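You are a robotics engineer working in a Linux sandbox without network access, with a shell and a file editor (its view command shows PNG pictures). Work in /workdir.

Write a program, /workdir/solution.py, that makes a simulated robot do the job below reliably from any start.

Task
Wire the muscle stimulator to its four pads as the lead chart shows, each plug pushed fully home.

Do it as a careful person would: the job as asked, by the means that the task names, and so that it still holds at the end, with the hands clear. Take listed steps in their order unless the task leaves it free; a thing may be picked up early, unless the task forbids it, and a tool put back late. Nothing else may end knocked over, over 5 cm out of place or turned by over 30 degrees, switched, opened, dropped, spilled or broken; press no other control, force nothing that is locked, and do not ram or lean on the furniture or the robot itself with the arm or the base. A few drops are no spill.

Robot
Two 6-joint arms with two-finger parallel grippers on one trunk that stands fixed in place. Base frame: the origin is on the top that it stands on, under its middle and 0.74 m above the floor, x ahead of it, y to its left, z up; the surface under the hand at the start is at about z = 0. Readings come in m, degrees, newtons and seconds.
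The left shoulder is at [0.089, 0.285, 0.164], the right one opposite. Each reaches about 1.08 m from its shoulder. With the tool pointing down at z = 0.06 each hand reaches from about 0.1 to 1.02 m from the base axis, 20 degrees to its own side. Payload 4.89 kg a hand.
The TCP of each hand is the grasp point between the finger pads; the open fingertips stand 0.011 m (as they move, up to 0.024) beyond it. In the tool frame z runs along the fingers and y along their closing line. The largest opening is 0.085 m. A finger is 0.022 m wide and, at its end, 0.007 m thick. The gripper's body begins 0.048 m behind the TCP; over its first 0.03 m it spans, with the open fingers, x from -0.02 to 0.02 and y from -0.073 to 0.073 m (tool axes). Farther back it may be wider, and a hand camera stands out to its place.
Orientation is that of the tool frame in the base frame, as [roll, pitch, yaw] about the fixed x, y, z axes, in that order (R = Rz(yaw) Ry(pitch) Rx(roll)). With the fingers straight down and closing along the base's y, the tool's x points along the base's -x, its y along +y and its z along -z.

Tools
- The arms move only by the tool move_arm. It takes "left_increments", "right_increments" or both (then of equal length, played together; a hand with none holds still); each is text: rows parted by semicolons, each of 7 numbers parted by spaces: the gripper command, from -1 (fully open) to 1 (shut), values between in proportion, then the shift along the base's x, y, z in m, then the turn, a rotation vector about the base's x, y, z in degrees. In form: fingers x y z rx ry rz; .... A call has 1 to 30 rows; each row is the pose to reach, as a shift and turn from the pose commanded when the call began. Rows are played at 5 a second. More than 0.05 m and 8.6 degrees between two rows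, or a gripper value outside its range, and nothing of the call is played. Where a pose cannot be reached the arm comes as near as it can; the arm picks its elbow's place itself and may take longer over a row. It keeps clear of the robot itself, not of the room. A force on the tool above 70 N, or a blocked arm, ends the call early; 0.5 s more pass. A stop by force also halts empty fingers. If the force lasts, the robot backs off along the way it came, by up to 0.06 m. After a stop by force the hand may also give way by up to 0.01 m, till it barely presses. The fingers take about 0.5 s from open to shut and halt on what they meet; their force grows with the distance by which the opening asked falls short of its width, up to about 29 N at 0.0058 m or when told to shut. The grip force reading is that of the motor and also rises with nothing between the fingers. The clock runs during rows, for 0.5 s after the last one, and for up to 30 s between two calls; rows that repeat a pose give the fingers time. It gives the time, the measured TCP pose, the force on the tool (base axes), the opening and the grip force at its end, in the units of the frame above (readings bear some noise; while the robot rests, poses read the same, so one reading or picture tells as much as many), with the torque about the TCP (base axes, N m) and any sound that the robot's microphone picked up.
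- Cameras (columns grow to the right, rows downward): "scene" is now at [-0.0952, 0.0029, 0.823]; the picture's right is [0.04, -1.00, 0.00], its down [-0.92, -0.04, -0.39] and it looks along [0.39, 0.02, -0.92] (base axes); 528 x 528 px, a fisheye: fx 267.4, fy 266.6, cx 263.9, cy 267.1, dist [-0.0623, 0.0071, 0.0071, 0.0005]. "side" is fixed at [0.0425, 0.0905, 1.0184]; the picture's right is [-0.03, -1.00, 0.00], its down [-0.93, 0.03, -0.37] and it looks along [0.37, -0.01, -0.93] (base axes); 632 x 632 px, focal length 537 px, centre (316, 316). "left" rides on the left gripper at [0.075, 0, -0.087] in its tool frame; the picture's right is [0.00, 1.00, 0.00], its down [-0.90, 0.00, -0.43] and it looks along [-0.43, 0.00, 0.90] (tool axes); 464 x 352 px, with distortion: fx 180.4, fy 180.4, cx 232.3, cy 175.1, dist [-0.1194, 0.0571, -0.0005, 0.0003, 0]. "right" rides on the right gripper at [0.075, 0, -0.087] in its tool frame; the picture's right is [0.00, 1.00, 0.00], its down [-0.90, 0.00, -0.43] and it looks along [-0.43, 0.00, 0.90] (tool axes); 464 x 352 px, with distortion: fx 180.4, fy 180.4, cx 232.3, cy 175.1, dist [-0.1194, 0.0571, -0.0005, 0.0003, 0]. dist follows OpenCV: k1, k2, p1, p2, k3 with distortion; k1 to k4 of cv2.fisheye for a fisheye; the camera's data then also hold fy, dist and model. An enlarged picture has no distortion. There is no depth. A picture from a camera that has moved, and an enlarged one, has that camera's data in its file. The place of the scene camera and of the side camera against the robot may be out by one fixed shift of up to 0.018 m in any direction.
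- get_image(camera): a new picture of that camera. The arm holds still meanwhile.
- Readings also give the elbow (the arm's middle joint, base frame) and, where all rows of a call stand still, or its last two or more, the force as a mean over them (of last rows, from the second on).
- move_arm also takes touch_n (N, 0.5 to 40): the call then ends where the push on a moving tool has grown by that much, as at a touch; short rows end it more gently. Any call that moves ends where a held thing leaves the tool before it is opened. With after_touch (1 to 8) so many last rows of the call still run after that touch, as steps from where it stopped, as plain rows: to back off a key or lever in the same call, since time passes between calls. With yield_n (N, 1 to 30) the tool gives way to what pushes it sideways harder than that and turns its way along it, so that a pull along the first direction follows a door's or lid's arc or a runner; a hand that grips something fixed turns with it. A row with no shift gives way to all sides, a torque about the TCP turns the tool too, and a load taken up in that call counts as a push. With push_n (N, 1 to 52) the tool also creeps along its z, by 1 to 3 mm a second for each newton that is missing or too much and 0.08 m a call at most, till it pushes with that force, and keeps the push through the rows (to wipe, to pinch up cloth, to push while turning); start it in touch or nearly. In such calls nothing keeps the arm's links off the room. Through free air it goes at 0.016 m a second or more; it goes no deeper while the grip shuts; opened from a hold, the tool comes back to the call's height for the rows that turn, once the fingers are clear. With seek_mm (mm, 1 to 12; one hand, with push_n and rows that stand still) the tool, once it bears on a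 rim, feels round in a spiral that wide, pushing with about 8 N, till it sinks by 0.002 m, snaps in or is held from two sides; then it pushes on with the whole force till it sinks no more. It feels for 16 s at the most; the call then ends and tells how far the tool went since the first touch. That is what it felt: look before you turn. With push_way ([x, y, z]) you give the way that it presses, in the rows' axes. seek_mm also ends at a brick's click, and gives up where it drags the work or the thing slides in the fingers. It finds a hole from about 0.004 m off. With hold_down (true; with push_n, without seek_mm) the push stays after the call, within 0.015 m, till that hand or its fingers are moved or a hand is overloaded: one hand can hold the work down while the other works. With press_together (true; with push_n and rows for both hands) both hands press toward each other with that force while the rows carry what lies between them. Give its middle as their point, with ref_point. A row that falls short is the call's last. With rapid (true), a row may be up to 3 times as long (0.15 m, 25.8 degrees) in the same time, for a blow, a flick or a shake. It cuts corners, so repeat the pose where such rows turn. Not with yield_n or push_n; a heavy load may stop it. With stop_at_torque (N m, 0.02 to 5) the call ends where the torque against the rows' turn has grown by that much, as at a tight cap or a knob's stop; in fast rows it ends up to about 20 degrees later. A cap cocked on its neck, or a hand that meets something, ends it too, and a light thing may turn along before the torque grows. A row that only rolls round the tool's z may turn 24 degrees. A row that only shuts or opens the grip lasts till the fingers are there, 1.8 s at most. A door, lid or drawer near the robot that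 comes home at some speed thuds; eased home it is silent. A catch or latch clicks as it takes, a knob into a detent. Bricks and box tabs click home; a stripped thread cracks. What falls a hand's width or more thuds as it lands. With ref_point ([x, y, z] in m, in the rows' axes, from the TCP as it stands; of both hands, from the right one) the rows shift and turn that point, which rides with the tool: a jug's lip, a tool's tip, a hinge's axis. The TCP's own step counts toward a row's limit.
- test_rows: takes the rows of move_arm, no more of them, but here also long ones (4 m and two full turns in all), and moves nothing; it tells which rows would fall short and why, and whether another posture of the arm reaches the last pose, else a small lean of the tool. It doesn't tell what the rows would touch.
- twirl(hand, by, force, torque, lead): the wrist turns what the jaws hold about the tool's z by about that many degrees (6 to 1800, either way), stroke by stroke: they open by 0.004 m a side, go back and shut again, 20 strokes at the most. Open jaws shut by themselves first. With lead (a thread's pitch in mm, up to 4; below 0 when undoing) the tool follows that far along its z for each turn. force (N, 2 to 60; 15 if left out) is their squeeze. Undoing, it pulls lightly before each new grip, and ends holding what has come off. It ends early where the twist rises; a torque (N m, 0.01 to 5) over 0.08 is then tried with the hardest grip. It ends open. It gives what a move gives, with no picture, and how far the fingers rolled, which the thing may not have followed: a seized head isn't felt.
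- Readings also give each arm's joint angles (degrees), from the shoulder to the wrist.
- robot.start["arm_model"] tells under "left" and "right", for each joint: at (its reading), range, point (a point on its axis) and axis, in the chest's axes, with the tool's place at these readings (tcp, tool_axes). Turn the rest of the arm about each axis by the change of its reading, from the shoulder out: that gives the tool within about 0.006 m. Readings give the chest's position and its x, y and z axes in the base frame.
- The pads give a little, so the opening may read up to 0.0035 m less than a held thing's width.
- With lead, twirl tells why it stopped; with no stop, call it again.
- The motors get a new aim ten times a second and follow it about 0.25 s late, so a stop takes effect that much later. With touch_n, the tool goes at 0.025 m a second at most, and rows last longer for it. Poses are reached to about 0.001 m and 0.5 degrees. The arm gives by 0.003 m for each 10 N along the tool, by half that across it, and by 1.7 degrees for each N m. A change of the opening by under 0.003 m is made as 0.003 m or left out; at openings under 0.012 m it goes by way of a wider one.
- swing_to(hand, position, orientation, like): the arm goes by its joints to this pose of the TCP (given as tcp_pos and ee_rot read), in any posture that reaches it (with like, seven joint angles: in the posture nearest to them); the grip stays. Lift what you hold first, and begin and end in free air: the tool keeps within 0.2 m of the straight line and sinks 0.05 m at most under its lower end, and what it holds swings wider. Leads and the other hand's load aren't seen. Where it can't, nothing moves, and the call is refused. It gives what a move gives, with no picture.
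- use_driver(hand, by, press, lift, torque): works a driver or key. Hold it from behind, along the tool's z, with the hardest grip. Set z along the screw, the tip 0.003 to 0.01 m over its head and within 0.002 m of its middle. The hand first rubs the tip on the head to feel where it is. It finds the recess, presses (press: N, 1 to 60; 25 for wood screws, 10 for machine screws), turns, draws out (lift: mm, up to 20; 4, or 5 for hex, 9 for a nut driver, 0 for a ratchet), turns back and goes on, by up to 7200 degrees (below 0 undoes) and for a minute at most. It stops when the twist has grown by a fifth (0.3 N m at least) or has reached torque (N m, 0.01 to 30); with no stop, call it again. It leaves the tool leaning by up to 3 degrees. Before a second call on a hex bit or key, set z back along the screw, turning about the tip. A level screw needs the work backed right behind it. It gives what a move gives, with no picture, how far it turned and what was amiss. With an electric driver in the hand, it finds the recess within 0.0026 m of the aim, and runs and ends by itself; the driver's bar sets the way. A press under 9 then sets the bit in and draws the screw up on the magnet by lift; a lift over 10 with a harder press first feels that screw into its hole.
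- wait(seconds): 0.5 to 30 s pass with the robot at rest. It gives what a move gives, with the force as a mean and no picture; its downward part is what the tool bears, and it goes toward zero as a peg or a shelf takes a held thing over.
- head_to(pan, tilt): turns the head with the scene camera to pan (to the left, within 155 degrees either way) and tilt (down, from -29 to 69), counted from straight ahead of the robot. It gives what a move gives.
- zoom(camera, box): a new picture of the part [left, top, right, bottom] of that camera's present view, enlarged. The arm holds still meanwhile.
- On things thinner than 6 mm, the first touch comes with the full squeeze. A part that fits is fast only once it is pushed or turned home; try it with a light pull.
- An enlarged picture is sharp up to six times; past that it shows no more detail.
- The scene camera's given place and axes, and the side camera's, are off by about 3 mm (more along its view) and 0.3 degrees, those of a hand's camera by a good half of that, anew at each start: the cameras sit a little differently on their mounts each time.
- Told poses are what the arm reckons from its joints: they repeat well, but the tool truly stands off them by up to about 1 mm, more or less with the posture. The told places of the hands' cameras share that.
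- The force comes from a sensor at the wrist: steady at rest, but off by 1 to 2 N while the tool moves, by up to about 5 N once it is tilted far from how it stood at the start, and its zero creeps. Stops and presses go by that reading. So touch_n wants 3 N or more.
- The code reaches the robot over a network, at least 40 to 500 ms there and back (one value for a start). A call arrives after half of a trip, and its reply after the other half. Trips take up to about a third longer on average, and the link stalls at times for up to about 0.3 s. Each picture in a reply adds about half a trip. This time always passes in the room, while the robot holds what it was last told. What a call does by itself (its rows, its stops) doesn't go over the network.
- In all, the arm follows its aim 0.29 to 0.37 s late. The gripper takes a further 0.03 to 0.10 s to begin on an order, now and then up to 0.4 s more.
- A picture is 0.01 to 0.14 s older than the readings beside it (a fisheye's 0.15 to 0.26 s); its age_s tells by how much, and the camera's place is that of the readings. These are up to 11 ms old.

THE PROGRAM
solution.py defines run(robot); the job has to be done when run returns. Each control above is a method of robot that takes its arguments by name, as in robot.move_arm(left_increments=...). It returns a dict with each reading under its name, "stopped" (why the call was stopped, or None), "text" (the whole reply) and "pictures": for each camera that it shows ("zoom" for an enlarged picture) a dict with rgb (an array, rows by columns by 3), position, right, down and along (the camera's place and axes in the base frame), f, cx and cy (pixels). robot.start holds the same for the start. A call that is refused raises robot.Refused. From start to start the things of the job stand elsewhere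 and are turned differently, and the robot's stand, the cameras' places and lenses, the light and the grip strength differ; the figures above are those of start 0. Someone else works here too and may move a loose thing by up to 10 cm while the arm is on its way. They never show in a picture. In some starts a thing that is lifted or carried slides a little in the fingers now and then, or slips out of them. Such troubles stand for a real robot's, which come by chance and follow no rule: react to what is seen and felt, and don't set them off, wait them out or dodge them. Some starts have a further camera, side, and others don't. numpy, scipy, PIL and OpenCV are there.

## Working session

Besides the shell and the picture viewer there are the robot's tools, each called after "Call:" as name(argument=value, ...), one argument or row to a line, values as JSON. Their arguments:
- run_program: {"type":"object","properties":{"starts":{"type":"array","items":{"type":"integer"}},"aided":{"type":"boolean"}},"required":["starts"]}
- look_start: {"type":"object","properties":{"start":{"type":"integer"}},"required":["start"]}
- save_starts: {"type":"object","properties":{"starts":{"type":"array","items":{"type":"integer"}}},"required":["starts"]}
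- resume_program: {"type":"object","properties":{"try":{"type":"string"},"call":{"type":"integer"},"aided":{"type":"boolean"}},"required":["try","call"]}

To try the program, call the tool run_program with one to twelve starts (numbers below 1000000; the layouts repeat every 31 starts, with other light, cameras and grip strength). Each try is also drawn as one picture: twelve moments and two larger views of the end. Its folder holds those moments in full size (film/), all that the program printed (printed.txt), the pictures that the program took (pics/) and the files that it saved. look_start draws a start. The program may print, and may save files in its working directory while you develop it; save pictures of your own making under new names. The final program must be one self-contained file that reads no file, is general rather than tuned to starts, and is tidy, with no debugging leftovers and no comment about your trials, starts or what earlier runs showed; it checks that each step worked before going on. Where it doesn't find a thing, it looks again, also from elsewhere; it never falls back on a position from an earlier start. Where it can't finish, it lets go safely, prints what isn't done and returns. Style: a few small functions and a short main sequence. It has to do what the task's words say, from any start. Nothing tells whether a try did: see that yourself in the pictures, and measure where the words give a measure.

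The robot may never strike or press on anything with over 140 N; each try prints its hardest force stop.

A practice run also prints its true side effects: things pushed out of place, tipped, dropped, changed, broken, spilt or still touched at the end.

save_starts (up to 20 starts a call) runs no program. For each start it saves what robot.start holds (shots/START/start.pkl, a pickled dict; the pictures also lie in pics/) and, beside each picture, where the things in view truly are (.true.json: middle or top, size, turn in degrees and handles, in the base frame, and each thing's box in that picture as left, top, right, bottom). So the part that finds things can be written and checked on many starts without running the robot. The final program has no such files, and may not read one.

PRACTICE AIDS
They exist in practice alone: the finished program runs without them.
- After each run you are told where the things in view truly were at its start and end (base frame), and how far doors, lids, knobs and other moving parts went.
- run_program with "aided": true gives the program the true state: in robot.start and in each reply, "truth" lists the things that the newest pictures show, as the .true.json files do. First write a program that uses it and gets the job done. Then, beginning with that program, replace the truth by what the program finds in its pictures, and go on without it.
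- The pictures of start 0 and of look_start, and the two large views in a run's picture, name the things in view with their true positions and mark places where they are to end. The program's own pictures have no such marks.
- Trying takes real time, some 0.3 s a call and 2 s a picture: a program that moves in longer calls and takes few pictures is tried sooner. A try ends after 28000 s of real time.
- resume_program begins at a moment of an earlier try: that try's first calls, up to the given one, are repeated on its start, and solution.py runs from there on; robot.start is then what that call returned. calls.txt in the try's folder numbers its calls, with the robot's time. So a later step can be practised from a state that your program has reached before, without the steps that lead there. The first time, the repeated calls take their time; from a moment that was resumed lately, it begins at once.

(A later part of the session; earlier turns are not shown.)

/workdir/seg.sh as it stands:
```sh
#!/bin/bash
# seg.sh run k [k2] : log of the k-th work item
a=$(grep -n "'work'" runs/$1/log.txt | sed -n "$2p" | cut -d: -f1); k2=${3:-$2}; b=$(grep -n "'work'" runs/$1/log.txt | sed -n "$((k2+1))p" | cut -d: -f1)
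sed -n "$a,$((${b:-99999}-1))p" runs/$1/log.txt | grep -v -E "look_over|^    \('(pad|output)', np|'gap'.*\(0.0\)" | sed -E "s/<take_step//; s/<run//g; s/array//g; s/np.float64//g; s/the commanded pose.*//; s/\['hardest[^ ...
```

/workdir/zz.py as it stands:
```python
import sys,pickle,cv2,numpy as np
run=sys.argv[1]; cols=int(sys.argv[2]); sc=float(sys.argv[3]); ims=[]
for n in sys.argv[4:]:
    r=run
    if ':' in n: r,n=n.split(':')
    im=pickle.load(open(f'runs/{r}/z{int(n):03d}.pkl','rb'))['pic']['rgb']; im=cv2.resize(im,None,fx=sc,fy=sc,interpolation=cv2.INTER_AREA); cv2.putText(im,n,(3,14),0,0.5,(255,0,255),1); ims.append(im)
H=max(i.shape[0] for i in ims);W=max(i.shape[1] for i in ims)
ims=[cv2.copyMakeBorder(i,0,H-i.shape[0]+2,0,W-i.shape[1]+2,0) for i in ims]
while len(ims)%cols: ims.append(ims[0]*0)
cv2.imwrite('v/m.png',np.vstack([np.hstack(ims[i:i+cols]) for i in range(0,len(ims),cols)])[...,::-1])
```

View /workdir/v/m.png

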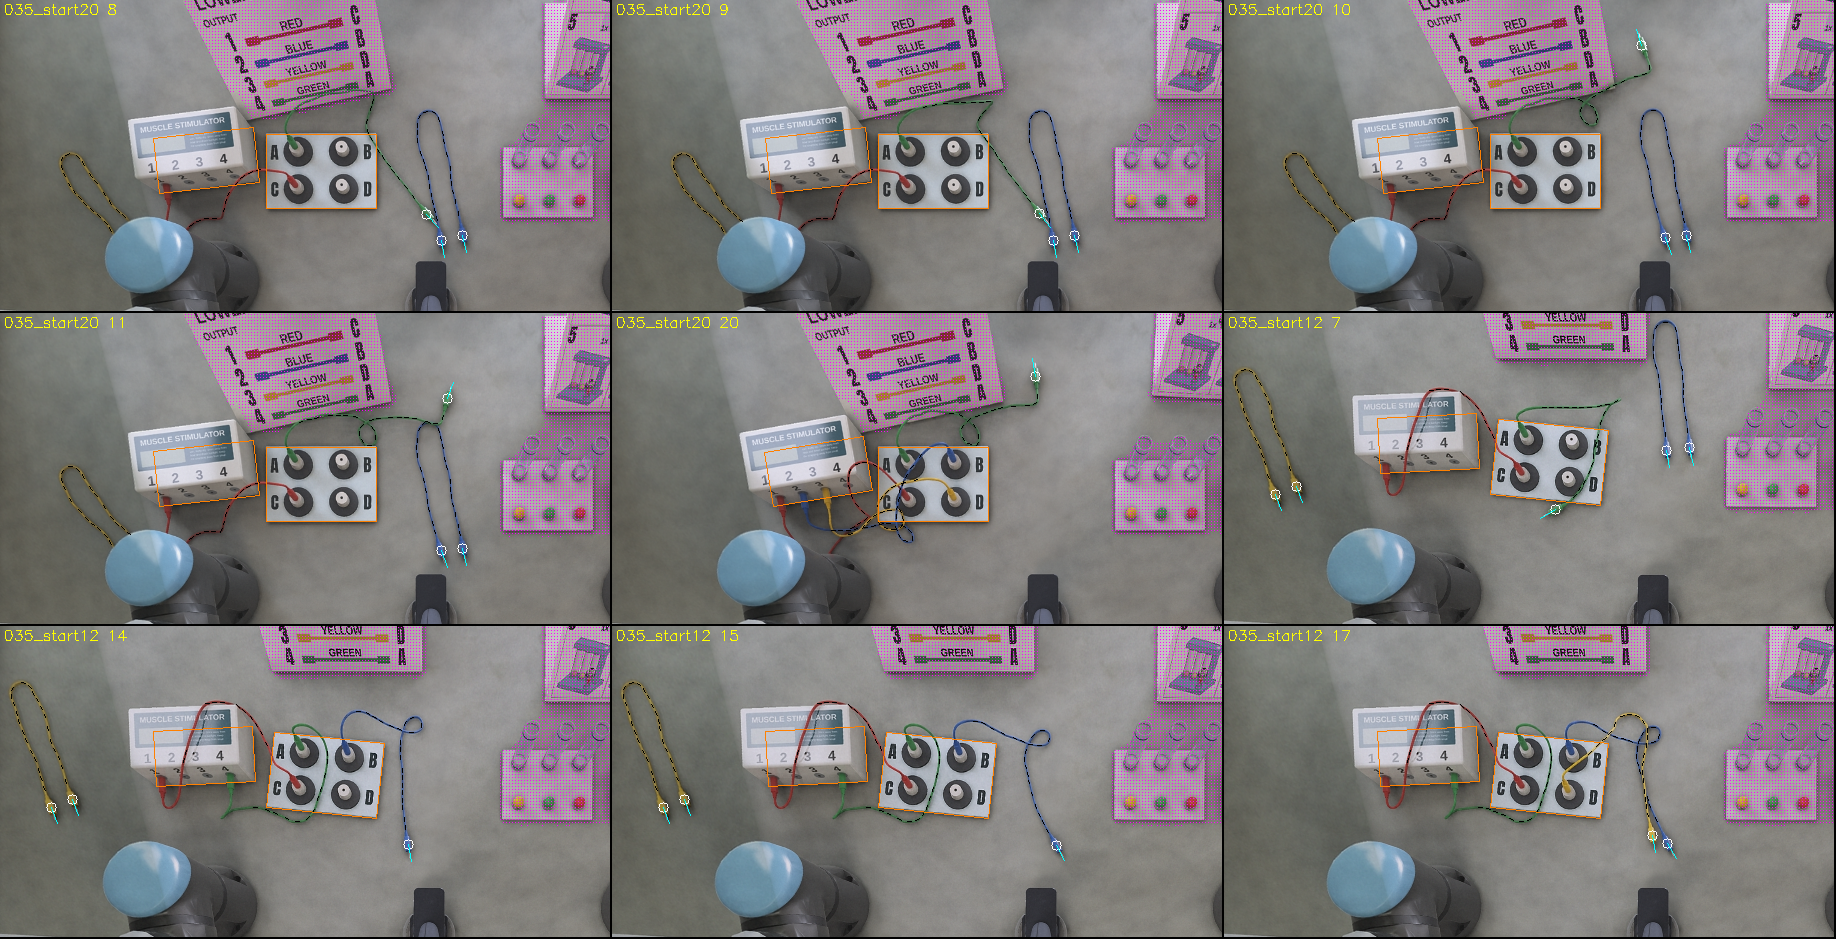

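```bash
cd /workdir; python sv.py 035_start4 4 5 7 8; cp v/m.png v/a.png; W=170 ./seg.sh 035_start4 4 7 | grep -v -E "travel<park"; python zz.py 035_start4 3 0.9 $(./seg.sh 035_start4 4 7 | grep -o " z[0-9]*" | tr -d z | sed 's/^ 0*//')
```

```text
 ('work', 'red', [], 'tug_cord', ([ 0.1815, 0.364 , 0. , 110. ]), ((0, 35), ([ 0.075 , -0.1062, 0.015 ])))
138 t295 travel<pinch<tug_cord l [0.2012 0.3106 0.0993] [-180, -35, 110] F [1.2, 0.4, -0.9] w 0.0201 0.0 
139 z041 look<sight<pinch left real 496
## red lead: the red lead is not where it was
140 t296 grip<let_go<withdraw l [0.2003 0.3107 0.0991] [-180, -35, 110] F [1.1, 0.5, -0.9] w 0.0258 0.0 
141 t298 let_go<withdraw l [0.2105 0.2839 0.2105] [180, -35, 110] F [0.9, 0.9, -0.6] w 0.0258 0.0 
 ('state', {'red': ['pad', 'output'], 'blue': [], 'yellow': [], 'green': []})
 ('work', 'red', [], 'tug_cord', ([0.171 , 0.4855, 0. , 0. ]), ((180, 35), ([ 0.061 , -0.0344, 0.015 ])))
146 t312 travel<pinch<tug_cord l [0.2958 0.4506 0.1695] [177, -30, 171] F [0.7, -0.1, -0.5] w 0.0201 0.1 
147 t314 travel<pinch<tug_cord l [0.2272 0.4849 0.0995] [-180, -35, 180] F [0.5, -0.8, -0.8] w 0.0201 0.1 
148 z045 look<sight<pinch left real 533
## red lead: there is no room for the hand
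149 t315 grip<let_go<withdraw l [0.2273 0.4849 0.0995] [-180, -35, 180] F [0.6, -0.9, -0.6] w 0.0258 0.1 
150 t317 let_go<withdraw l [0.2555 0.486 0.2104] [-180, -35, 180] F [0.2, -1.1, -0.6] w 0.0258 0.1 
 ('state', {'red': ['pad', 'output'], 'blue': [], 'yellow': [], 'green': []})
 ('work', 'red', [], 'tug_cord', ([0.1755, 0.484 , 0. , 0. ]), ((200, 35), ([ 0.06 , -0.0361, 0.015 ])))
155 t333 travel<pinch<tug_cord l [0.3154 0.458 0.1908] [177, -29, -175] F [0.6, -0.9, -0.3] w 0.0201 0.1 
156 t335 travel<pinch<tug_cord l [0.228 0.5036 0.0991] [180, -35, -160] F [-0.2, -1.0, 0.0] w 0.0201 0.0 
157 z049 look<sight<pinch left real 574
158 t336 come_down<pinch<tug_cord l [0.1883 0.4751 0.0444] [180, -35, -172] F [0.0, 0.1, -0.3] w 0.0201 0.0 
159 t338 come_down<pinch<tug_cord l [0.183 0.4734 0.0262] [180, -35, -172] F [0.6, -1.2, 1.2] w 0.0201 0.1 row 6 (left hand): TOUCH; the c
160 z050 look<pinch<tug_cord left real 581
161 t340 grip<take<pinch l [0.1831 0.4733 0.0263] [180, -35, -172] F [0.5, -1.5, 0.3] w 0.002 41.2 
162 t341 pinch<tug_cord l [0.1828 0.4733 0.0312] [180, -35, -172] F [0.3, -0.5, -0.5] w 0.002 42.1 
163 t345 tug_cord l [0.2429 0.4375 0.0459] [180, -35, -172] F [-0.5, -1.1, -0.9] w 0.002 42.4 
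164 t346 grip<let_go<tug_cord l [0.2429 0.4375 0.0459] [180, -35, -172] F [-0.1, -1.3, -0.7] w 0.0201 0.1 
165 t348 let_go<tug_cord l [0.2712 0.4412 0.1572] [180, -35, -172] F [0.7, -1.0, -1.0] w 0.0201 0.0 
 ('state', {'red': ['pad', 'output'], 'blue': [], 'yellow': [], 'green': []})
 ('work', 'red', [], 'tug_cord', ([ 0.1725, 0.4825, 0. , 160. ]), ((20, 35), ([ 0.06 , -0.036, 0.015])))
171 t363 travel<pinch<tug_cord l [0.2957 0.4474 0.1697] [177, -30, 171] F [0.6, 0.1, -0.1] w 0.0201 0.1 
172 t365 travel<pinch<tug_cord l [0.2284 0.4821 0.0993] [-180, -35, 180] F [0.8, -0.6, -0.4] w 0.0201 0.1 
173 z054 look<sight<pinch left real 617
## red lead: there is no room for the hand
174 t366 grip<let_go<withdraw l [0.2285 0.4821 0.0993] [-180, -35, 180] F [0.7, -0.6, -0.4] w 0.0258 0.1 
175 t368 let_go<withdraw l [0.2571 0.4825 0.21 ] [-180, -35, 180] F [0.1, -0.9, -0.7] w 0.0258 0.0 
 ('state', {'red': ['pad', 'output'], 'blue': [], 'yellow': [], 'green': []})
```

View /workdir/v/a.png

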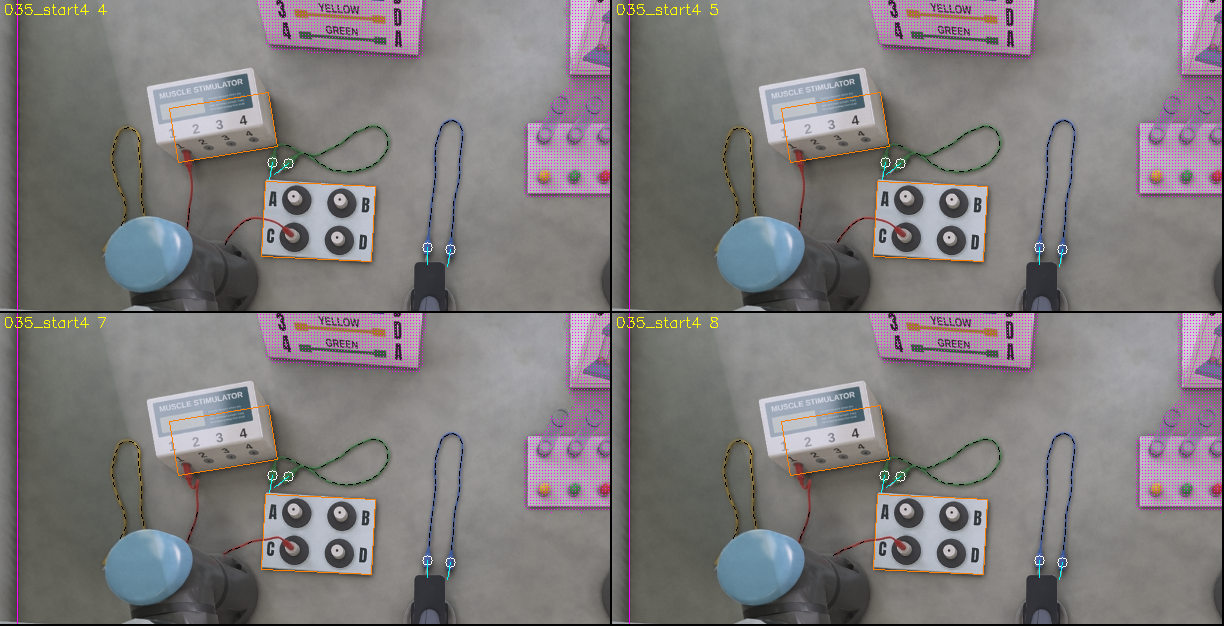

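View /workdir/v/m.png

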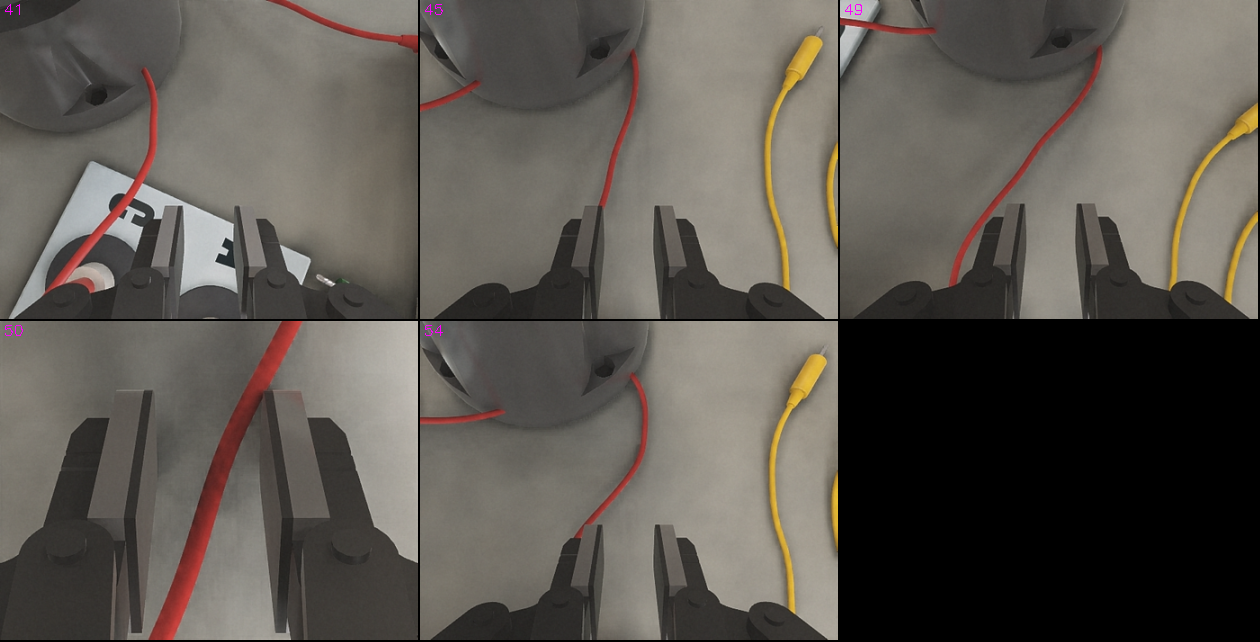

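```bash
cd /workdir && wc -l src/* && cat build.sh && cat src/p0_head.py && cat src/p2_arm.py
```

```text
   83 src/p0_head.py
  367 src/p1_vision.py
  192 src/p2_arm.py
  339 src/p3_scene.py
  448 src/p4_plugs.py
  350 src/p5_cords.py
  134 src/p6_main.py
 1913 total
#!/bin/bash
# build.sh [final | trialfile]
cd /workdir
if [ "$1" = final ]; then cat src/p[0-8]*.py | grep -v DEBUG | cat -s > /dev/null; python strip.py; else cat src/p[0-8]*.py $1 devtail.py > solution.py; fi
python -m py_compile solution.py
"""Wire the muscle stimulator to its four pads as the lead chart shows.

The head camera surveys the table and reads the chart. The right hand seats each lead's plugs,
first in the pad, then in the output, aiming with its own camera. A lead that it cannot take
where it lies is carried by its cord to a free place first. Lengths are in m, angles in degrees.
"""
from contextlib import suppress
from dataclasses import dataclass, field
from itertools import islice, product

import cv2
import numpy as np
from scipy import ndimage
from scipy.optimize import least_squares, linear_sum_assignment
from scipy.sparse.csgraph import dijkstra
from scipy.spatial import cKDTree
from scipy.spatial.distance import cdist
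from scipy.spatial.transform import Rotation

X, Y, UP = np.eye(3)

HUES = {'red': -30, 'blue': 113, 'yellow': -80, 'green': -163}
CHROMA = {'red': 0.8, 'blue': 0.75, 'yellow': 0.9, 'green': 0.47}
GLYPHS = {'A': '01110 01110 01010 01010 11011 11111 11011', 'B': '11110 11011 11011 11110 11011 11011 11111',
          'C': '01110 11011 11010 11000 11000 11011 01110', 'D': '11110 11011 11011 11011 11011 11011 11110'}

PIN, BODY, PLUG_RADIUS, FILLET, CORD = 0.014, 0.0282, 0.006, 0.001, 0.5
SLEEVE, SLEEVE_RADII = 0.01, (0.004, 0.0028)
BOARD, BOARD_TOP = (-0.075, 0.075, -0.11, 0.11), 0.008
DISC_RADIUS, DISC_TOP, HOLE_RADIUS = 0.0289, 0.01, 0.0023
PADS = np.array([[u, v, 0.028] for u in (0.037, -0.037) for v in (0.045, -0.045)])
CASE, CASE_TOP = (-0.055, 0.055, -0.1, 0.1), 0.074
LABEL, DISPLAY = (-0.02, 0.0435, -0.0878, 0.0878), (-0.0136, 0.0152, -0.0002, 0.08)
SOCKETS = np.array([[-0.055, v, 0.036] for v in (0.066, 0.022, -0.022, -0.066)])
HOME = 0.002
THINGS = {'pad': 'pad board', 'output': 'muscle stimulator'}
SHAPES = {'pad': (BOARD, BOARD_TOP), 'output': (CASE, CASE_TOP)}


class Trouble(Exception):
    """A step did not work."""


# ---------------------------------------------------------------- geometry

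def unit(v):
    return v / np.linalg.norm(v, axis=-1, keepdims=True)


def turn(axis, degrees):
    return Rotation.from_rotvec(np.asarray(axis) * degrees, degrees=True).as_matrix()


def angle_of(R):
    return np.degrees(np.arccos(np.clip((np.trace(R) - 1) / 2, -1, 1)))


def heading(degrees):
    return turn(UP, degrees)[:, 0]


def tilted(pose):
    return turn(UP, pose[3]) @ turn([*pose[4:], 0, 0, 0][:3], 1)


def placed(pose, points):
    """Base-frame places of points of a thing whose pose is (x, y, z, yaw), or that with roll and pitch."""
    return np.asarray(points) @ tilted(pose).T + pose[:3]


def grid(low, high, step):
    """Points (x, y) of a rectangle, x along the rows."""
    return np.stack(np.meshgrid(*(np.arange(a, b + step / 2, step) for a, b in zip(low, high)), indexing='ij'), -1)


def at_height(xy, z):
    return np.concatenate([xy, np.full(np.shape(xy)[:-1] + (1,), z)], -1)


def inside(u, v, box):
    return (u > box[0]) & (u < box[1]) & (v > box[2]) & (v < box[3])


# ---------------------------------------------------------------- the arms

SHOULDER, UPPER_ARM, FOREARM, SIDESTEP, WRIST, TOOL = np.array([0.06, -0.42, 0.164]), 0.425, 0.392, 0.134, 0.1, 0.242
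MIRROR = {'right': np.array([1, 1, 1]), 'left': np.array([1, -1, 1])}
LIMITS = np.array([[-160, 160], [-85, 100], [12, 163], [-58, 265], [15, 165], [-168, 168]])
OTHER = {'right': 'left', 'left': 'right'}
PARK = np.array([80, -15, 45, 30, 90, 0])
FINGERTIP, PAD_HALF = 0.0235, 0.011
LENS_PLACE, LENS_AXES = np.array([0.075, 0, -0.087]), np.array([[0, -0.9, -0.43], [1, 0, 0], [0, -0.43, 0.9]])
# Balls (x, y, z, radius) that cover the nearly shut hand and its camera, in the tool frame.
HAND_BALLS = np.array([(x, side * y, z, r) for side in (1, -1) for x, y, z, r in (
    (0.006, 0.017, 0.018, 0.005), (-0.006, 0.017, 0.018, 0.005), (0, 0.014, 0.005, 0.01), (0, 0.019, -0.01, 0.012),
    (0, 0.03, -0.03, 0.016), (0, 0.038, -0.05, 0.018), (0, 0.048, -0.07, 0.019))] + [
    (0.081, 0, -0.1, 0.026), (0.05, 0, -0.125, 0.02), (-0.016, 0, -0.06, 0.02), (0, 0, -0.1, 0.04), (0, 0, -0.14, 0.04),
    (0, 0, -0.19, 0.042)])
FINGER_BALLS = HAND_BALLS[:, 2] > 0


def ball_chain(start, end, radius, count):
    return np.c_[np.linspace(start, end, count), np.full(count, radius)]


POST_BALLS = np.vstack([ball_chain([0, 0, 0.02], [-0.1, 0, 0.8], 0.03, 20), [[0.035, 0, 0.085, 0.03]]])


def forward(hand, q):
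    """The TCP pose at these joint angles, and balls covering the arm's outer links and its base."""
    pan, lift, elbow, pitch, swing, roll = np.radians(q)
    out, side = np.array([np.cos(pan), np.sin(pan), 0]), np.array([-np.sin(pan), np.cos(pan), 0])
    joint = SHOULDER + UPPER_ARM * (np.sin(lift) * out + np.cos(lift) * UP)
    wrist = joint + FOREARM * (np.sin(lift + elbow) * out + np.cos(lift + elbow) * UP)
    slope = lift + elbow - pitch
    ahead, below = np.cos(slope) * out - np.sin(slope) * UP, -np.sin(slope) * out - np.cos(slope) * UP
    flange = wrist + SIDESTEP * side + WRIST * ahead
    z = np.sin(swing) * below + np.cos(swing) * side
    x = -np.cos(roll) * ahead - np.sin(roll) * np.cross(z, ahead)
    links = np.vstack([ball_chain(flange, flange - WRIST * ahead, 0.045, 3),
                       ball_chain(wrist + 0.07 * side, wrist - 0.013 * side, 0.045, 3),
                       ball_chain(wrist, joint, 0.045, 8), ball_chain(joint, joint + 0.147 * side, (0.058, 0.07, 0.097), 3),
                       ball_chain(joint + 0.138 * side, SHOULDER + 0.138 * side, 0.052, 8)[1:-1]])
    base = np.vstack([ball_chain(SHOULDER * [1, 1, 0], SHOULDER - 0.1 * UP, 0.075, 2),
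                      ball_chain(SHOULDER - 0.06 * UP, SHOULDER + 0.02 * UP, 0.06, 3),
                      ball_chain(SHOULDER + 0.05 * side, SHOULDER + 0.136 * side, 0.058, 4)])
    m = MIRROR[hand]
    R = np.c_[x * m, np.cross(z * m, x * m), z * m]
    return ((flange + TOOL * z) * m, R), links * np.r_[m, 1], base * np.r_[m, 1]


def hand_balls(pose):
    return np.c_[HAND_BALLS[:, :3] @ pose[1].T + pose[0], HAND_BALLS[:, 3]]


def arm_balls(hand, q):
    pose, links, base = forward(hand, q)
    return np.vstack([hand_balls(pose), links, base + [0, 0, 0, 0.003]])


def strictly(gap):
    """A gap that the robot itself keeps, where falling short counts for much more."""
    return np.minimum(gap, 6 * gap)


def arms_apart(ours, theirs):
    """The room between one arm's balls and each set of the other's; the hands may come closer than the links."""
    gaps = cdist(theirs.reshape(-1, 4)[:, :3], ours[:, :3]).reshape(-1, len(ours), len(ours)) - theirs[..., 3:] - ours[:, 3]
    gaps[:, :len(HAND_BALLS), :len(HAND_BALLS)] += 0.016
    return strictly(gaps.min((1, 2)) - 0.028)


def gaps_between(ours, theirs):
    """For each of our balls, the gap to the nearest of theirs."""
    return (cdist(ours[:, :3], theirs[:, :3]) - theirs[:, 3]).min(1) - ours[:, 3]


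def inverse(hand, pose):
    """Joint angles for a TCP pose, elbow up, or None."""
    p, x, z = (v * MIRROR[hand] for v in (pose[0], pose[1][:, 0], pose[1][:, 2]))
    flange = p - TOOL * z - SHOULDER
    if np.hypot(*flange[:2]) <= SIDESTEP:
        return None
    pan = np.arctan2(flange[1], flange[0]) - np.arcsin(SIDESTEP / np.hypot(*flange[:2]))
    out, side = np.array([np.cos(pan), np.sin(pan), 0]), np.array([-np.sin(pan), np.cos(pan), 0])
    slope = np.arctan2(-z @ out, -z[2])
    ahead = np.cos(slope) * out - np.sin(slope) * UP
    wrist = flange - SIDESTEP * side - WRIST * ahead
    cosine = (wrist @ wrist - UPPER_ARM ** 2 - FOREARM ** 2) / (2 * UPPER_ARM * FOREARM)
    if abs(cosine) > 1:
        return None
    elbow = np.arccos(cosine)
    lift = np.arctan2(wrist @ out, wrist[2]) - np.arctan2(FOREARM * np.sin(elbow), UPPER_ARM + FOREARM * cosine)
    q = np.degrees([pan, lift, elbow, lift + elbow - slope, np.arccos(np.clip(z @ side, -1, 1)),
                    np.arctan2(-x @ np.cross(z, ahead), -x @ ahead)])
    return q if ((q > LIMITS[:, 0]) & (q < LIMITS[:, 1])).all() else None


def spin(hand, pose):
    """How far the joints have turned the hand about the vertical at a pose."""
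    q = inverse(hand, pose)
    return 0 if q is None else q[0] - q[5]


def shifted(pose, by):
    return pose[0] + by, pose[1]


def between(a, b, share):
    turning = Rotation.from_matrix(b[1] @ a[1].T).as_rotvec(degrees=True)
    return a[0] + share * (b[0] - a[0]), turn(turning, share) @ a[1]


def rows_apart(a, b, step):
    return max(np.linalg.norm(a[0] - b[0]) / step, angle_of(a[1] @ b[1].T) / 7)


def straight(start, end, step):
    """Poses along a straight line, one for each row."""
    count = max(1, int(np.ceil(rows_apart(start, end, step))))
    return [between(start, end, k / count) for k in range(1, count + 1)]


def swung(hand, start, end, step):
    """Poses on the way from one set of joint angles to another, one for each row."""
    probe = [forward(hand, q)[0] for q in np.linspace(start, end, 13)]
    count = int(np.ceil(12.5 * max(rows_apart(a, b, step) for a, b in zip(probe, probe[1:]))))
    return [forward(hand, q)[0] for q in np.linspace(start, end, count + 1)[1:]]


class Arm:
    """One arm, with its latest readings, the sounds of this step, balls that cover it and the pose it was last told."""

    def __init__(self, robot, hand):
        self.robot, self.hand, self.heard = robot, hand, ''
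        self.read(robot.start)
        self.told, self.opening, self.bracing = self.pose, min(self.width, 0.085), False
        self.taken_at, self.anchor = None, None

    def read(self, reply):
        def value(name):
            return np.array(reply[f'{self.hand}_{name}'])
        self.pose = value('tcp_pos'), Rotation.from_euler('xyz', value('ee_rot'), degrees=True).as_matrix()
        self.q, self.width, self.force = np.delete(value('joint angles'), 2), value('width'), value('wrist_force')
        self.stopped = reply['stopped']
        self.heard += reply['text'].partition('heard:')[2].partition('\n')[0]
        self.balls = arm_balls(self.hand, self.q)

    def play(self, poses, at_once=20, **options):
        """Go through these poses, so many in each call; False if the arm was stopped or fell short."""
        for first in range(0, len(poses), at_once):
            part, start = poses[first:first + at_once], self.told
            rows = [[1 - self.opening / 0.0425, *(p - start[0]),
                     *Rotation.from_matrix(R @ start[1].T).as_rotvec(degrees=True)] for p, R in part]
            text = '; '.join(' '.join(f'{number:.5f}' for number in row) for row in rows)
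            try:
                self.read(self.robot.move_arm(**{f'{self.hand}_increments': text}, **options))
            except self.robot.Refused as refusal:
                raise Trouble(f'a move of the {self.hand} arm was refused: {refusal}') from refusal
            load, (p, R) = np.linalg.norm(self.force), part[-1]
            if self.stopped or np.linalg.norm(self.pose[0] - p) > 0.003 + 0.0004 * load \
                    or angle_of(self.pose[1] @ R.T) > 3 + 0.1 * load:
                self.told = self.pose
                return False
            self.told = between(part[-1], self.pose, 0.25 if load < 2.5 else 0)
        return True

    def follow(self, poses, **options):
        if not self.play(poses, **options):
            raise Trouble(f'the {self.hand} arm did not get there: {self.stopped}')

    def go(self, pose, step=0.04, **options):
        self.follow(straight(self.told, pose, step), **options)

    def grip(self, opening):
        self.opening = opening
        self.play([self.told])

    def take(self, anchor):
        """Shut the fingers on a lead whose other end is plugged in at this anchor, if any."""
        self.taken_at, self.anchor = self.pose, anchor
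        self.grip(0)

    def look(self, at=None, zoom=1.0):
        """An undistorted picture from the hand camera: all of its view, or enlarged round a point."""
        lens, (p, R) = self.robot.start['pictures'][self.hand], self.pose
        size = np.array(lens['rgb'].shape[1::-1])
        middle = size / 2
        if at is not None:
            ray = (R.T @ (at - p) - LENS_PLACE) @ LENS_AXES
            middle = np.clip(lens['f'] * ray[:2] / ray[2] + middle, size / zoom / 2, size - size / zoom / 2)
        box = np.r_[middle - size / zoom / 2, middle + size / zoom / 2]
        return self.robot.zoom(camera=self.hand, box=np.round(box).astype(int).tolist())['pictures']['zoom']
```

```bash
cd /workdir && cat src/p3_scene.py
```

```text
# ---------------------------------------------------------------- the scene

@dataclass
class Lead:
    """A line of the chart. Each end ('pad', 'output') that was put in is noted with how it was held.

    An end is done once it has been heard to snap in, unless it is seen to stand out by a gap afterwards.
    """
    colour: str
    output: int
    letter: str
    pad: int
    seated: dict = field(default_factory=dict)
    snapped: set = field(default_factory=set)
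    gaps: dict = field(default_factory=dict)
    landings: list = field(default_factory=list)
    setbacks: list = field(default_factory=list)
    grips_tried: list = field(default_factory=list)
    braces_tried: list = field(default_factory=list)
    snags: int = 0
    tugs: int = 0
    moved: bool = False

    def undone(self):
        return [end for end in THINGS if end not in self.snapped or self.gaps.get(end, 0) > HOME]


@dataclass
class Scene:
    """What the head camera shows. Marks are the points of the table that have a lead's colour."""
    eye: np.ndarray
    arms: dict
    leads: list
    poses: dict
    first: 'Scene' = None
    wall: float = 9.0
    clutter: np.ndarray = None
    marks: dict = field(default_factory=dict)
    cords: dict = field(default_factory=dict)
    plugs: dict = field(default_factory=dict)
    obstacles: list = field(default_factory=list)
    braces: dict = field(default_factory=dict)

    def hole(self, lead, end):
        """Where this end of the lead belongs, and the way that it goes in."""
        pose = self.poses[end]
        if end == 'pad':
            return placed(pose, PADS[lead.pad]), -UP
        return placed(pose, SOCKETS[lead.output]), heading(pose[3])

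    def by_the_board(self, xy):
        """Which places lie on the board's side of the table, and not on the stimulator's."""
        return abs(xy[..., 1] - self.poses['pad'][1]) < abs(xy[..., 1] - self.poses['output'][1])

    def seated_body(self, lead, end, length):
        hole, way = self.hole(lead, end)
        return hole - np.linspace(0.004, length, 8)[:, None] * way

    def anchor(self, lead):
        """Where the cord leaves the seated plug of a half-wired lead; None for any other lead."""
        return self.seated_body(lead, *lead.seated, BODY + SLEEVE)[-1] if len(lead.seated) == 1 else None

    def shadow(self, points):
        """The points of the table that these points hide from the head camera."""
        return (self.eye + (points - self.eye) * self.eye[2] / (self.eye[2] - points[..., 2:]))[..., :2]

    def cover(self, end):
        """The points of the table that the board or the stimulator stands on or hides."""
        box, top = SHAPES[end]
        return self.shadow(np.vstack([footprint(self.poses[end], box, z) for z in np.linspace(0, top, 5)]))

    def map_obstacles(self):
        """List what stands on the table, each as the points that it covers and its height."""
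        board, case = self.poses['pad'], self.poses['output']
        found = [(self.clutter, 0.2), (footprint(case, CASE), CASE_TOP), (footprint(board, BOARD), BOARD_TOP),
                 (np.vstack([ring(pad, 0.012, 12)[0] for pad in placed(board, PADS)]), PADS[0, 2])]
        for lead in self.leads:
            for end in lead.seated:
                body = self.seated_body(lead, end, 0.045)
                found.append((np.vstack([ring(point, PLUG_RADIUS, 6)[0] for point in body]), body[-1, 2] + PLUG_RADIUS))
        self.obstacles = [(cKDTree(points[:, :2]), top) for points, top in found if len(points)]
        self.braces = {}

    def gap_to(self, balls):
        """The least gap between these balls and what stands on the table."""
        return min((np.hypot(tree.query(balls[:, :2])[0], np.maximum(balls[:, 2] - top, 0)) - balls[:, 3]).min()
                   for tree, top in self.obstacles)


def footprint(pose, box, z=0):
    return placed(pose, at_height(grid(box[::2], box[1::2], 0.005), z).reshape(-1, 3))


def distance_to(xy, points, most=1.0):
    """How far each of the places xy lies from the nearest of the points, on the table."""
    if not len(points):
        return np.full(np.shape(xy)[:-1], most)
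    tree = cKDTree(np.asarray(points)[:, :2])
    return np.minimum(tree.query(np.asarray(xy)[..., :2], distance_upper_bound=most)[0], most)


def near(xy, points, distance):
    return distance_to(xy, points, distance) < distance


class Head:
    """The camera on the robot's head."""

    def __init__(self, robot):
        self.robot, self.lens, self.chart, self.first = robot, None, None, None
        self.shift, self.calibrated = np.zeros(3), False

    def corrected(self, pic):
        return dict(pic, position=pic['position'] + self.shift)

    def correct(self, shift):
        """Take the camera to stand off its told place by this shift, and forget what was surveyed before."""
        self.shift, self.first = shift, None
        self.lens, self.chart = self.corrected(self.lens), self.corrected(self.chart)

    def aim(self, pan):
        self.robot.head_to(pan=pan, tilt=67)
        self.lens = self.corrected(self.robot.get_image(camera='scene')['pictures']['scene'])

    def look(self, points):
        """An undistorted picture that takes in these points."""
        pixels = project(self.lens, points)
        middle, half = (pixels.min(0) + pixels.max(0)) / 2, np.ptp(pixels, axis=0).max() / 2
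        box = np.clip([middle - half, middle + half], 0, self.lens['rgb'].shape[1::-1]).ravel()
        return self.corrected(self.robot.zoom(camera='scene', box=np.round(box).astype(int).tolist())['pictures']['zoom'])

    def look_over(self, xs, ys):
        return self.look([[x, y, 0] for x in np.linspace(*xs, 3) for y in np.linspace(*ys, 3)])

    def behind_chart(self, xy):
        """Which places on the table the chart hides."""
        sheet = np.linalg.inv(chart_sheet(find_bars(self.chart)))
        spots = cv2.perspectiveTransform(project(self.chart, at_height(xy, 0)), sheet)
        return inside(spots[..., 0], spots[..., 1], (-0.3, 1.3, -2.5, 3.6))


def find_wall(view, xy):
    """The y of the dark crease at the foot of a wall to the left, if there is one."""
    profile = np.median(view[xy[:, 0, 0] > 0.25].mean(-1), 0)
    dip = (ndimage.gaussian_filter1d(profile, 12) - ndimage.gaussian_filter1d(profile, 2)) * (xy[0, :, 1] > 0.5)
    return xy[0, dip.argmax(), 1] if dip.max() > 0.1 else 9.0


def large_parts(mask, gap, area, step):
    """The parts of a mask, joined over this gap, that cover at least this area."""
    parts, _ = ndimage.label(cv2.dilate(np.uint8(mask), disc(gap, step)))
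    return (np.bincount(parts.ravel(), mask.ravel())[parts] * step ** 2 > area) & (parts > 0)


def long_parts(mask, gap, length, step):
    """The parts of a mask, joined over this gap, that reach over at least this length."""
    parts, _ = ndimage.label(cv2.dilate(np.uint8(mask), disc(gap, step)))
    spans = [np.hypot(*(np.array(parts[box].shape) * step - gap)) for box in ndimage.find_objects(parts)]
    return np.array([0, *spans])[parts] > length


def find_clutter(view, step, known):
    """Mask of whatever else stands on the table, with all that it hides."""
    edges = (ndimage.gaussian_gradient_magnitude(view.mean(-1), 0.002 / step) > 15 * step) & ~known
    edges &= large_parts(edges, 0.012, 0.0006, step)
    border = int(0.05 / step)
    closed = cv2.morphologyEx(np.pad(np.uint8(edges), border), cv2.MORPH_CLOSE, disc(0.06, step))
    closed[-border:] = closed[:, :border] = 1
    filled = ndimage.binary_fill_holes(closed)[border:-border, border:-border]
    return filled & large_parts(filled, step, 0.003, step)


def find_flats(pics):
    """Poses of the board, which takes the leads' pad ends, and of the stimulator."""
    yaws = range(-45, 46, 3)
    poses = {'pad': find_flat(pics, 'pad', (0.1, -0.3), (0.55, 0.6), yaws, 0.45),
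             'output': find_flat(pics, 'output', (0.2, -0.1), (0.5, 0.7), yaws, 0.35)}
    if any(pose is None for pose in poses.values()):
        raise Trouble('the pad board or the stimulator is not in view')
    return poses


def find_leads(scene, masks, xy, step):
    """Note the marks, the cord and the loose plugs of each lead, each spot with the height of what it lies on."""
    board = scene.shadow(footprint(scene.poses['pad'], BOARD, BOARD_TOP))
    for colour, mask in masks.items():
        mask = mask * long_parts(mask > 0.5, 0.009, 0.044, step)
        scene.marks[colour], scene.cords[colour], scene.plugs[colour] = xy[mask > 0.5], [], []
        lead = next(lead for lead in scene.leads if lead.colour == colour)
        if len(scene.marks[colour]):
            crop = ndimage.find_objects(cv2.dilate(np.uint8(mask > 0.5), disc(0.02, step)))[0]
            seated = [spot for end in lead.seated for spot in scene.shadow(scene.seated_body(lead, end, 0.05))]
            cord = find_cord(mask[crop], xy[crop], step, range(0, 180, 10), 0.015)
            slant = (scene.marks[colour].mean(0) - scene.eye[:2]) / scene.eye[2]
            plugs = find_plugs(mask[crop], xy[crop], step, range(0, 360, 10), slant)
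            scene.cords[colour] = [spot for spot in cord if not near(spot, seated, 0.05) and not near(spot, plugs, 0.03)]
            scene.plugs[colour] = [plug for plug in plugs if not near(plug, seated, 0.02)][:2 - len(lead.seated)]
            for spot in scene.cords[colour] + scene.plugs[colour]:
                spot[2] = BOARD_TOP * near(spot, board, 0.004)


def check_seats(head, scene, end, leads):
    """Measure how deep these leads' plugs sit at this end; those that are gone count as loose again."""
    pose, box = scene.poses[end], BOARD if end == 'pad' else (-0.12, 0.06, -0.11, 0.11)
    pic = head.look(footprint(pose, box, 0.04))
    scene.poses[end] = fit_flat(pic, end, pose)
    for lead in leads:
        lead.gaps[end] = seat_gap(pic, lead.colour, *scene.hole(lead, end))
        if lead.gaps[end] is None:
            del lead.gaps[end], lead.seated[end]
            lead.snapped.discard(end)
    scene.poses[end] = pose


def survey(head, arms, leads):
    """Find everything on the table; both arms have to be parked."""
    pics = [head.look_over((0.02, 0.66), (y - 0.24, y + 0.24)) for y in (-0.24, 0.22, 0.7)]
    scene, step = Scene(pics[0]['position'], arms, leads, find_flats(pics)), 0.0015
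    popped = any('pop' in arm.heard for arm in arms.values())
    for end in THINGS:
        if doubtful := [lead for lead in leads if end in lead.seated and (popped or end in lead.undone())]:
            check_seats(head, scene, end, doubtful)
    for arm in arms.values():
        arm.heard = ''
    xy = grid((0.0, -0.5), (0.66, 1.0), step)
    view = top_view(pics, at_height(xy, 0.004))
    scene.wall = find_wall(view, xy)
    bases = near(xy, scene.shadow(np.vstack([forward(hand, PARK)[2][:, :3] for hand in MIRROR])), 0.11)
    post = near(xy, scene.shadow(POST_BALLS[[0, 1, 2, -1], :3]), 0.07)
    label = near(xy, scene.shadow(footprint(scene.poses['output'], LABEL, CASE_TOP)), 0.008)
    things = near(xy, np.vstack([scene.cover(end) for end in THINGS]), 0.025)
    masks = {colour: lead_mask(view, colour, step) * ~label for colour in HUES}
    masks['blue'] *= ~near(xy, scene.shadow(np.vstack([forward(hand, PARK)[2][3:, :3] for hand in MIRROR])), 0.085)
    coloured = cv2.dilate(np.uint8(sum(masks.values()) > 0.5), disc(0.022, step)) > 0
    clutter = head.behind_chart(xy) | find_clutter(
        view, step, bases | post | things | coloured | (xy[..., 1] > scene.wall - 0.03))
    scene.clutter = xy[::4, ::4][clutter[::4, ::4]]
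    scene.first = head.first = head.first or scene
    scene.clutter = np.unique(np.vstack([scene.clutter, scene.first.clutter]), axis=0)
    find_leads(scene, {colour: mask * ~clutter * (xy[..., 1] < scene.wall + 0.01) for colour, mask in masks.items()},
               xy, step)
    scene.map_obstacles()
    return scene


def look_at_chart(head):
    """An enlarged picture of the lead chart."""
    for y in (0.15, -0.1, 0.4, -0.35):
        wide = head.look_over((0.45, 0.9), (y - 0.28, y + 0.28))
        with suppress(Trouble):
            corners = np.float32([[[-0.4, -2.5], [1.4, -2.5], [-0.4, 4], [1.4, 4]]])
            pixels = cv2.perspectiveTransform(corners, chart_sheet(find_bars(wide)))[0] - [wide['cx'], wide['cy']]
            return head.look(wide['position'] + wide['along'] * wide['f'] + pixels @ [wide['right'], wide['down']])
    raise Trouble('the lead chart is not in view')


def read_wiring(head):
    """The leads as the chart lists them, each with its output and its pad."""
    head.chart = look_at_chart(head)
    board = find_flats([head.look_over((0.02, 0.66), (y - 0.24, y + 0.24)) for y in (-0.1, 0.35)])['pad']
    letters = read_pads(head.look(footprint(board, 1.15 * np.array(BOARD))), board)
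    return [Lead(colour, output, letter, letters.index(letter))
            for output, (colour, letter) in enumerate(read_chart(head.chart))]


# ---------------------------------------------------------------- keeping clear

def clearance(scene, hand, pose, alone=False):
    """The least gap, at this pose, between the arm and the scene, itself and (unless alone) the other arm."""
    q = inverse(hand, pose)
    if q is None:
        return -1
    (_, links, base), tool = forward(hand, q), hand_balls(pose)
    balls = np.vstack([tool, links])
    own = min(gaps_between(balls[:len(tool) + 6], base).min() - 0.032, gaps_between(tool, links[8:]).min() - 0.03,
              (LIMITS[2, 1] - 4.3 - q[2]) / 200)
    gaps = [strictly(own), scene.wall - 0.005 - (balls[:, 1] + balls[:, 3]).max(), scene.gap_to(balls),
            np.subtract(*np.vstack([tool[~FINGER_BALLS], links])[:, 2:].T).min() + 0.01,
            gaps_between(balls, POST_BALLS).min()]
    if not alone:
        gaps.append(arms_apart(np.vstack([balls, base]), scene.arms[OTHER[hand]].balls)[0])
    return min(gaps)


def room(scene, hand, *poses):
    return min(clearance(scene, hand, pose) for pose in poses)


def best_of(options, gap_of, enough=0.015, least=0.002):
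    """Of (cost, option) pairs, the option with the most room for its cost; None if none has room."""
    best, score = None, -np.inf
    for cost, option in sorted(options, key=lambda pair: pair[0]):
        if enough - cost <= score:
            break
        gap = min(gap_of(option), enough)
        if gap > least and gap - cost > score:
            best, score = option, gap - cost
    return best


def ways(arm, stops):
    """(cost, joint angles) of ways through these stops: direct, raised or swung out at the ends, or round by the front."""
    for detours in product([(0, 0), (0, 10), (0, 20), (0, 35), (15, 5), (30, 15)], repeat=2):
        first, last = (q - [out, rise, 0, rise / 2, 0, 0] for q, (out, rise) in zip((stops[0], stops[-1]), detours))
        yield np.sum(detours) / 4000, [stops[0], first, *stops[1:-1], last, stops[-1]]
    ends = [forward(arm.hand, q)[0] for q in (stops[0], stops[-1])]
    for *p, (_, R) in product((0.25, 0.37, 0.5), (-0.3, -0.15, 0, 0.15), (0.2, 0.3, 0.42), ends):
        hub = np.array(p) * MIRROR[arm.hand]
        if (q := inverse(arm.hand, (hub, R))) is not None:
            yield sum(np.linalg.norm(hub - end[0]) for end in ends) / 70, [stops[0], q, stops[-1]]


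def travel(arm, scene, goal, via=(), step=0.045, least=-0.005):
    """Swing the arm to a pose by the shortest way that passes everything and leaves a held lead's cord slack."""
    stops = [inverse(arm.hand, pose) for pose in (arm.told, *via, goal)]
    stops[0] = arm.q if stops[0] is None else stops[0]
    if any(q is None for q in stops):
        raise Trouble(f'that is out of the {arm.hand} arm\'s reach')

    def path(corners):
        return [pose for a, b in zip(corners, corners[1:]) for pose in swung(arm.hand, a, b, step)] or [goal]

    def gap(corners):
        least_gap, floor = 1, min(arm.told[0][2], goal[0][2]) - 0.04
        for pose in path(corners):
            if least_gap > least and min(np.linalg.norm(pose[0] - end[0]) for end in (arm.told, goal)) > 0.03:
                slack = 1 if arm.anchor is None else CORD - np.linalg.norm(pose[0] - arm.anchor)
                least_gap = min(least_gap, clearance(scene, arm.hand, pose), pose[0][2] - floor, slack)
        return least_gap
    corners = best_of(ways(arm, stops), gap, 0.02, least)
    if corners is None:
        raise Trouble(f'the {arm.hand} arm has no clear way there')
    arm.follow(path(corners))


def park(arm, scene):
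    travel(arm, scene, forward(arm.hand, PARK)[0], least=-9)
```

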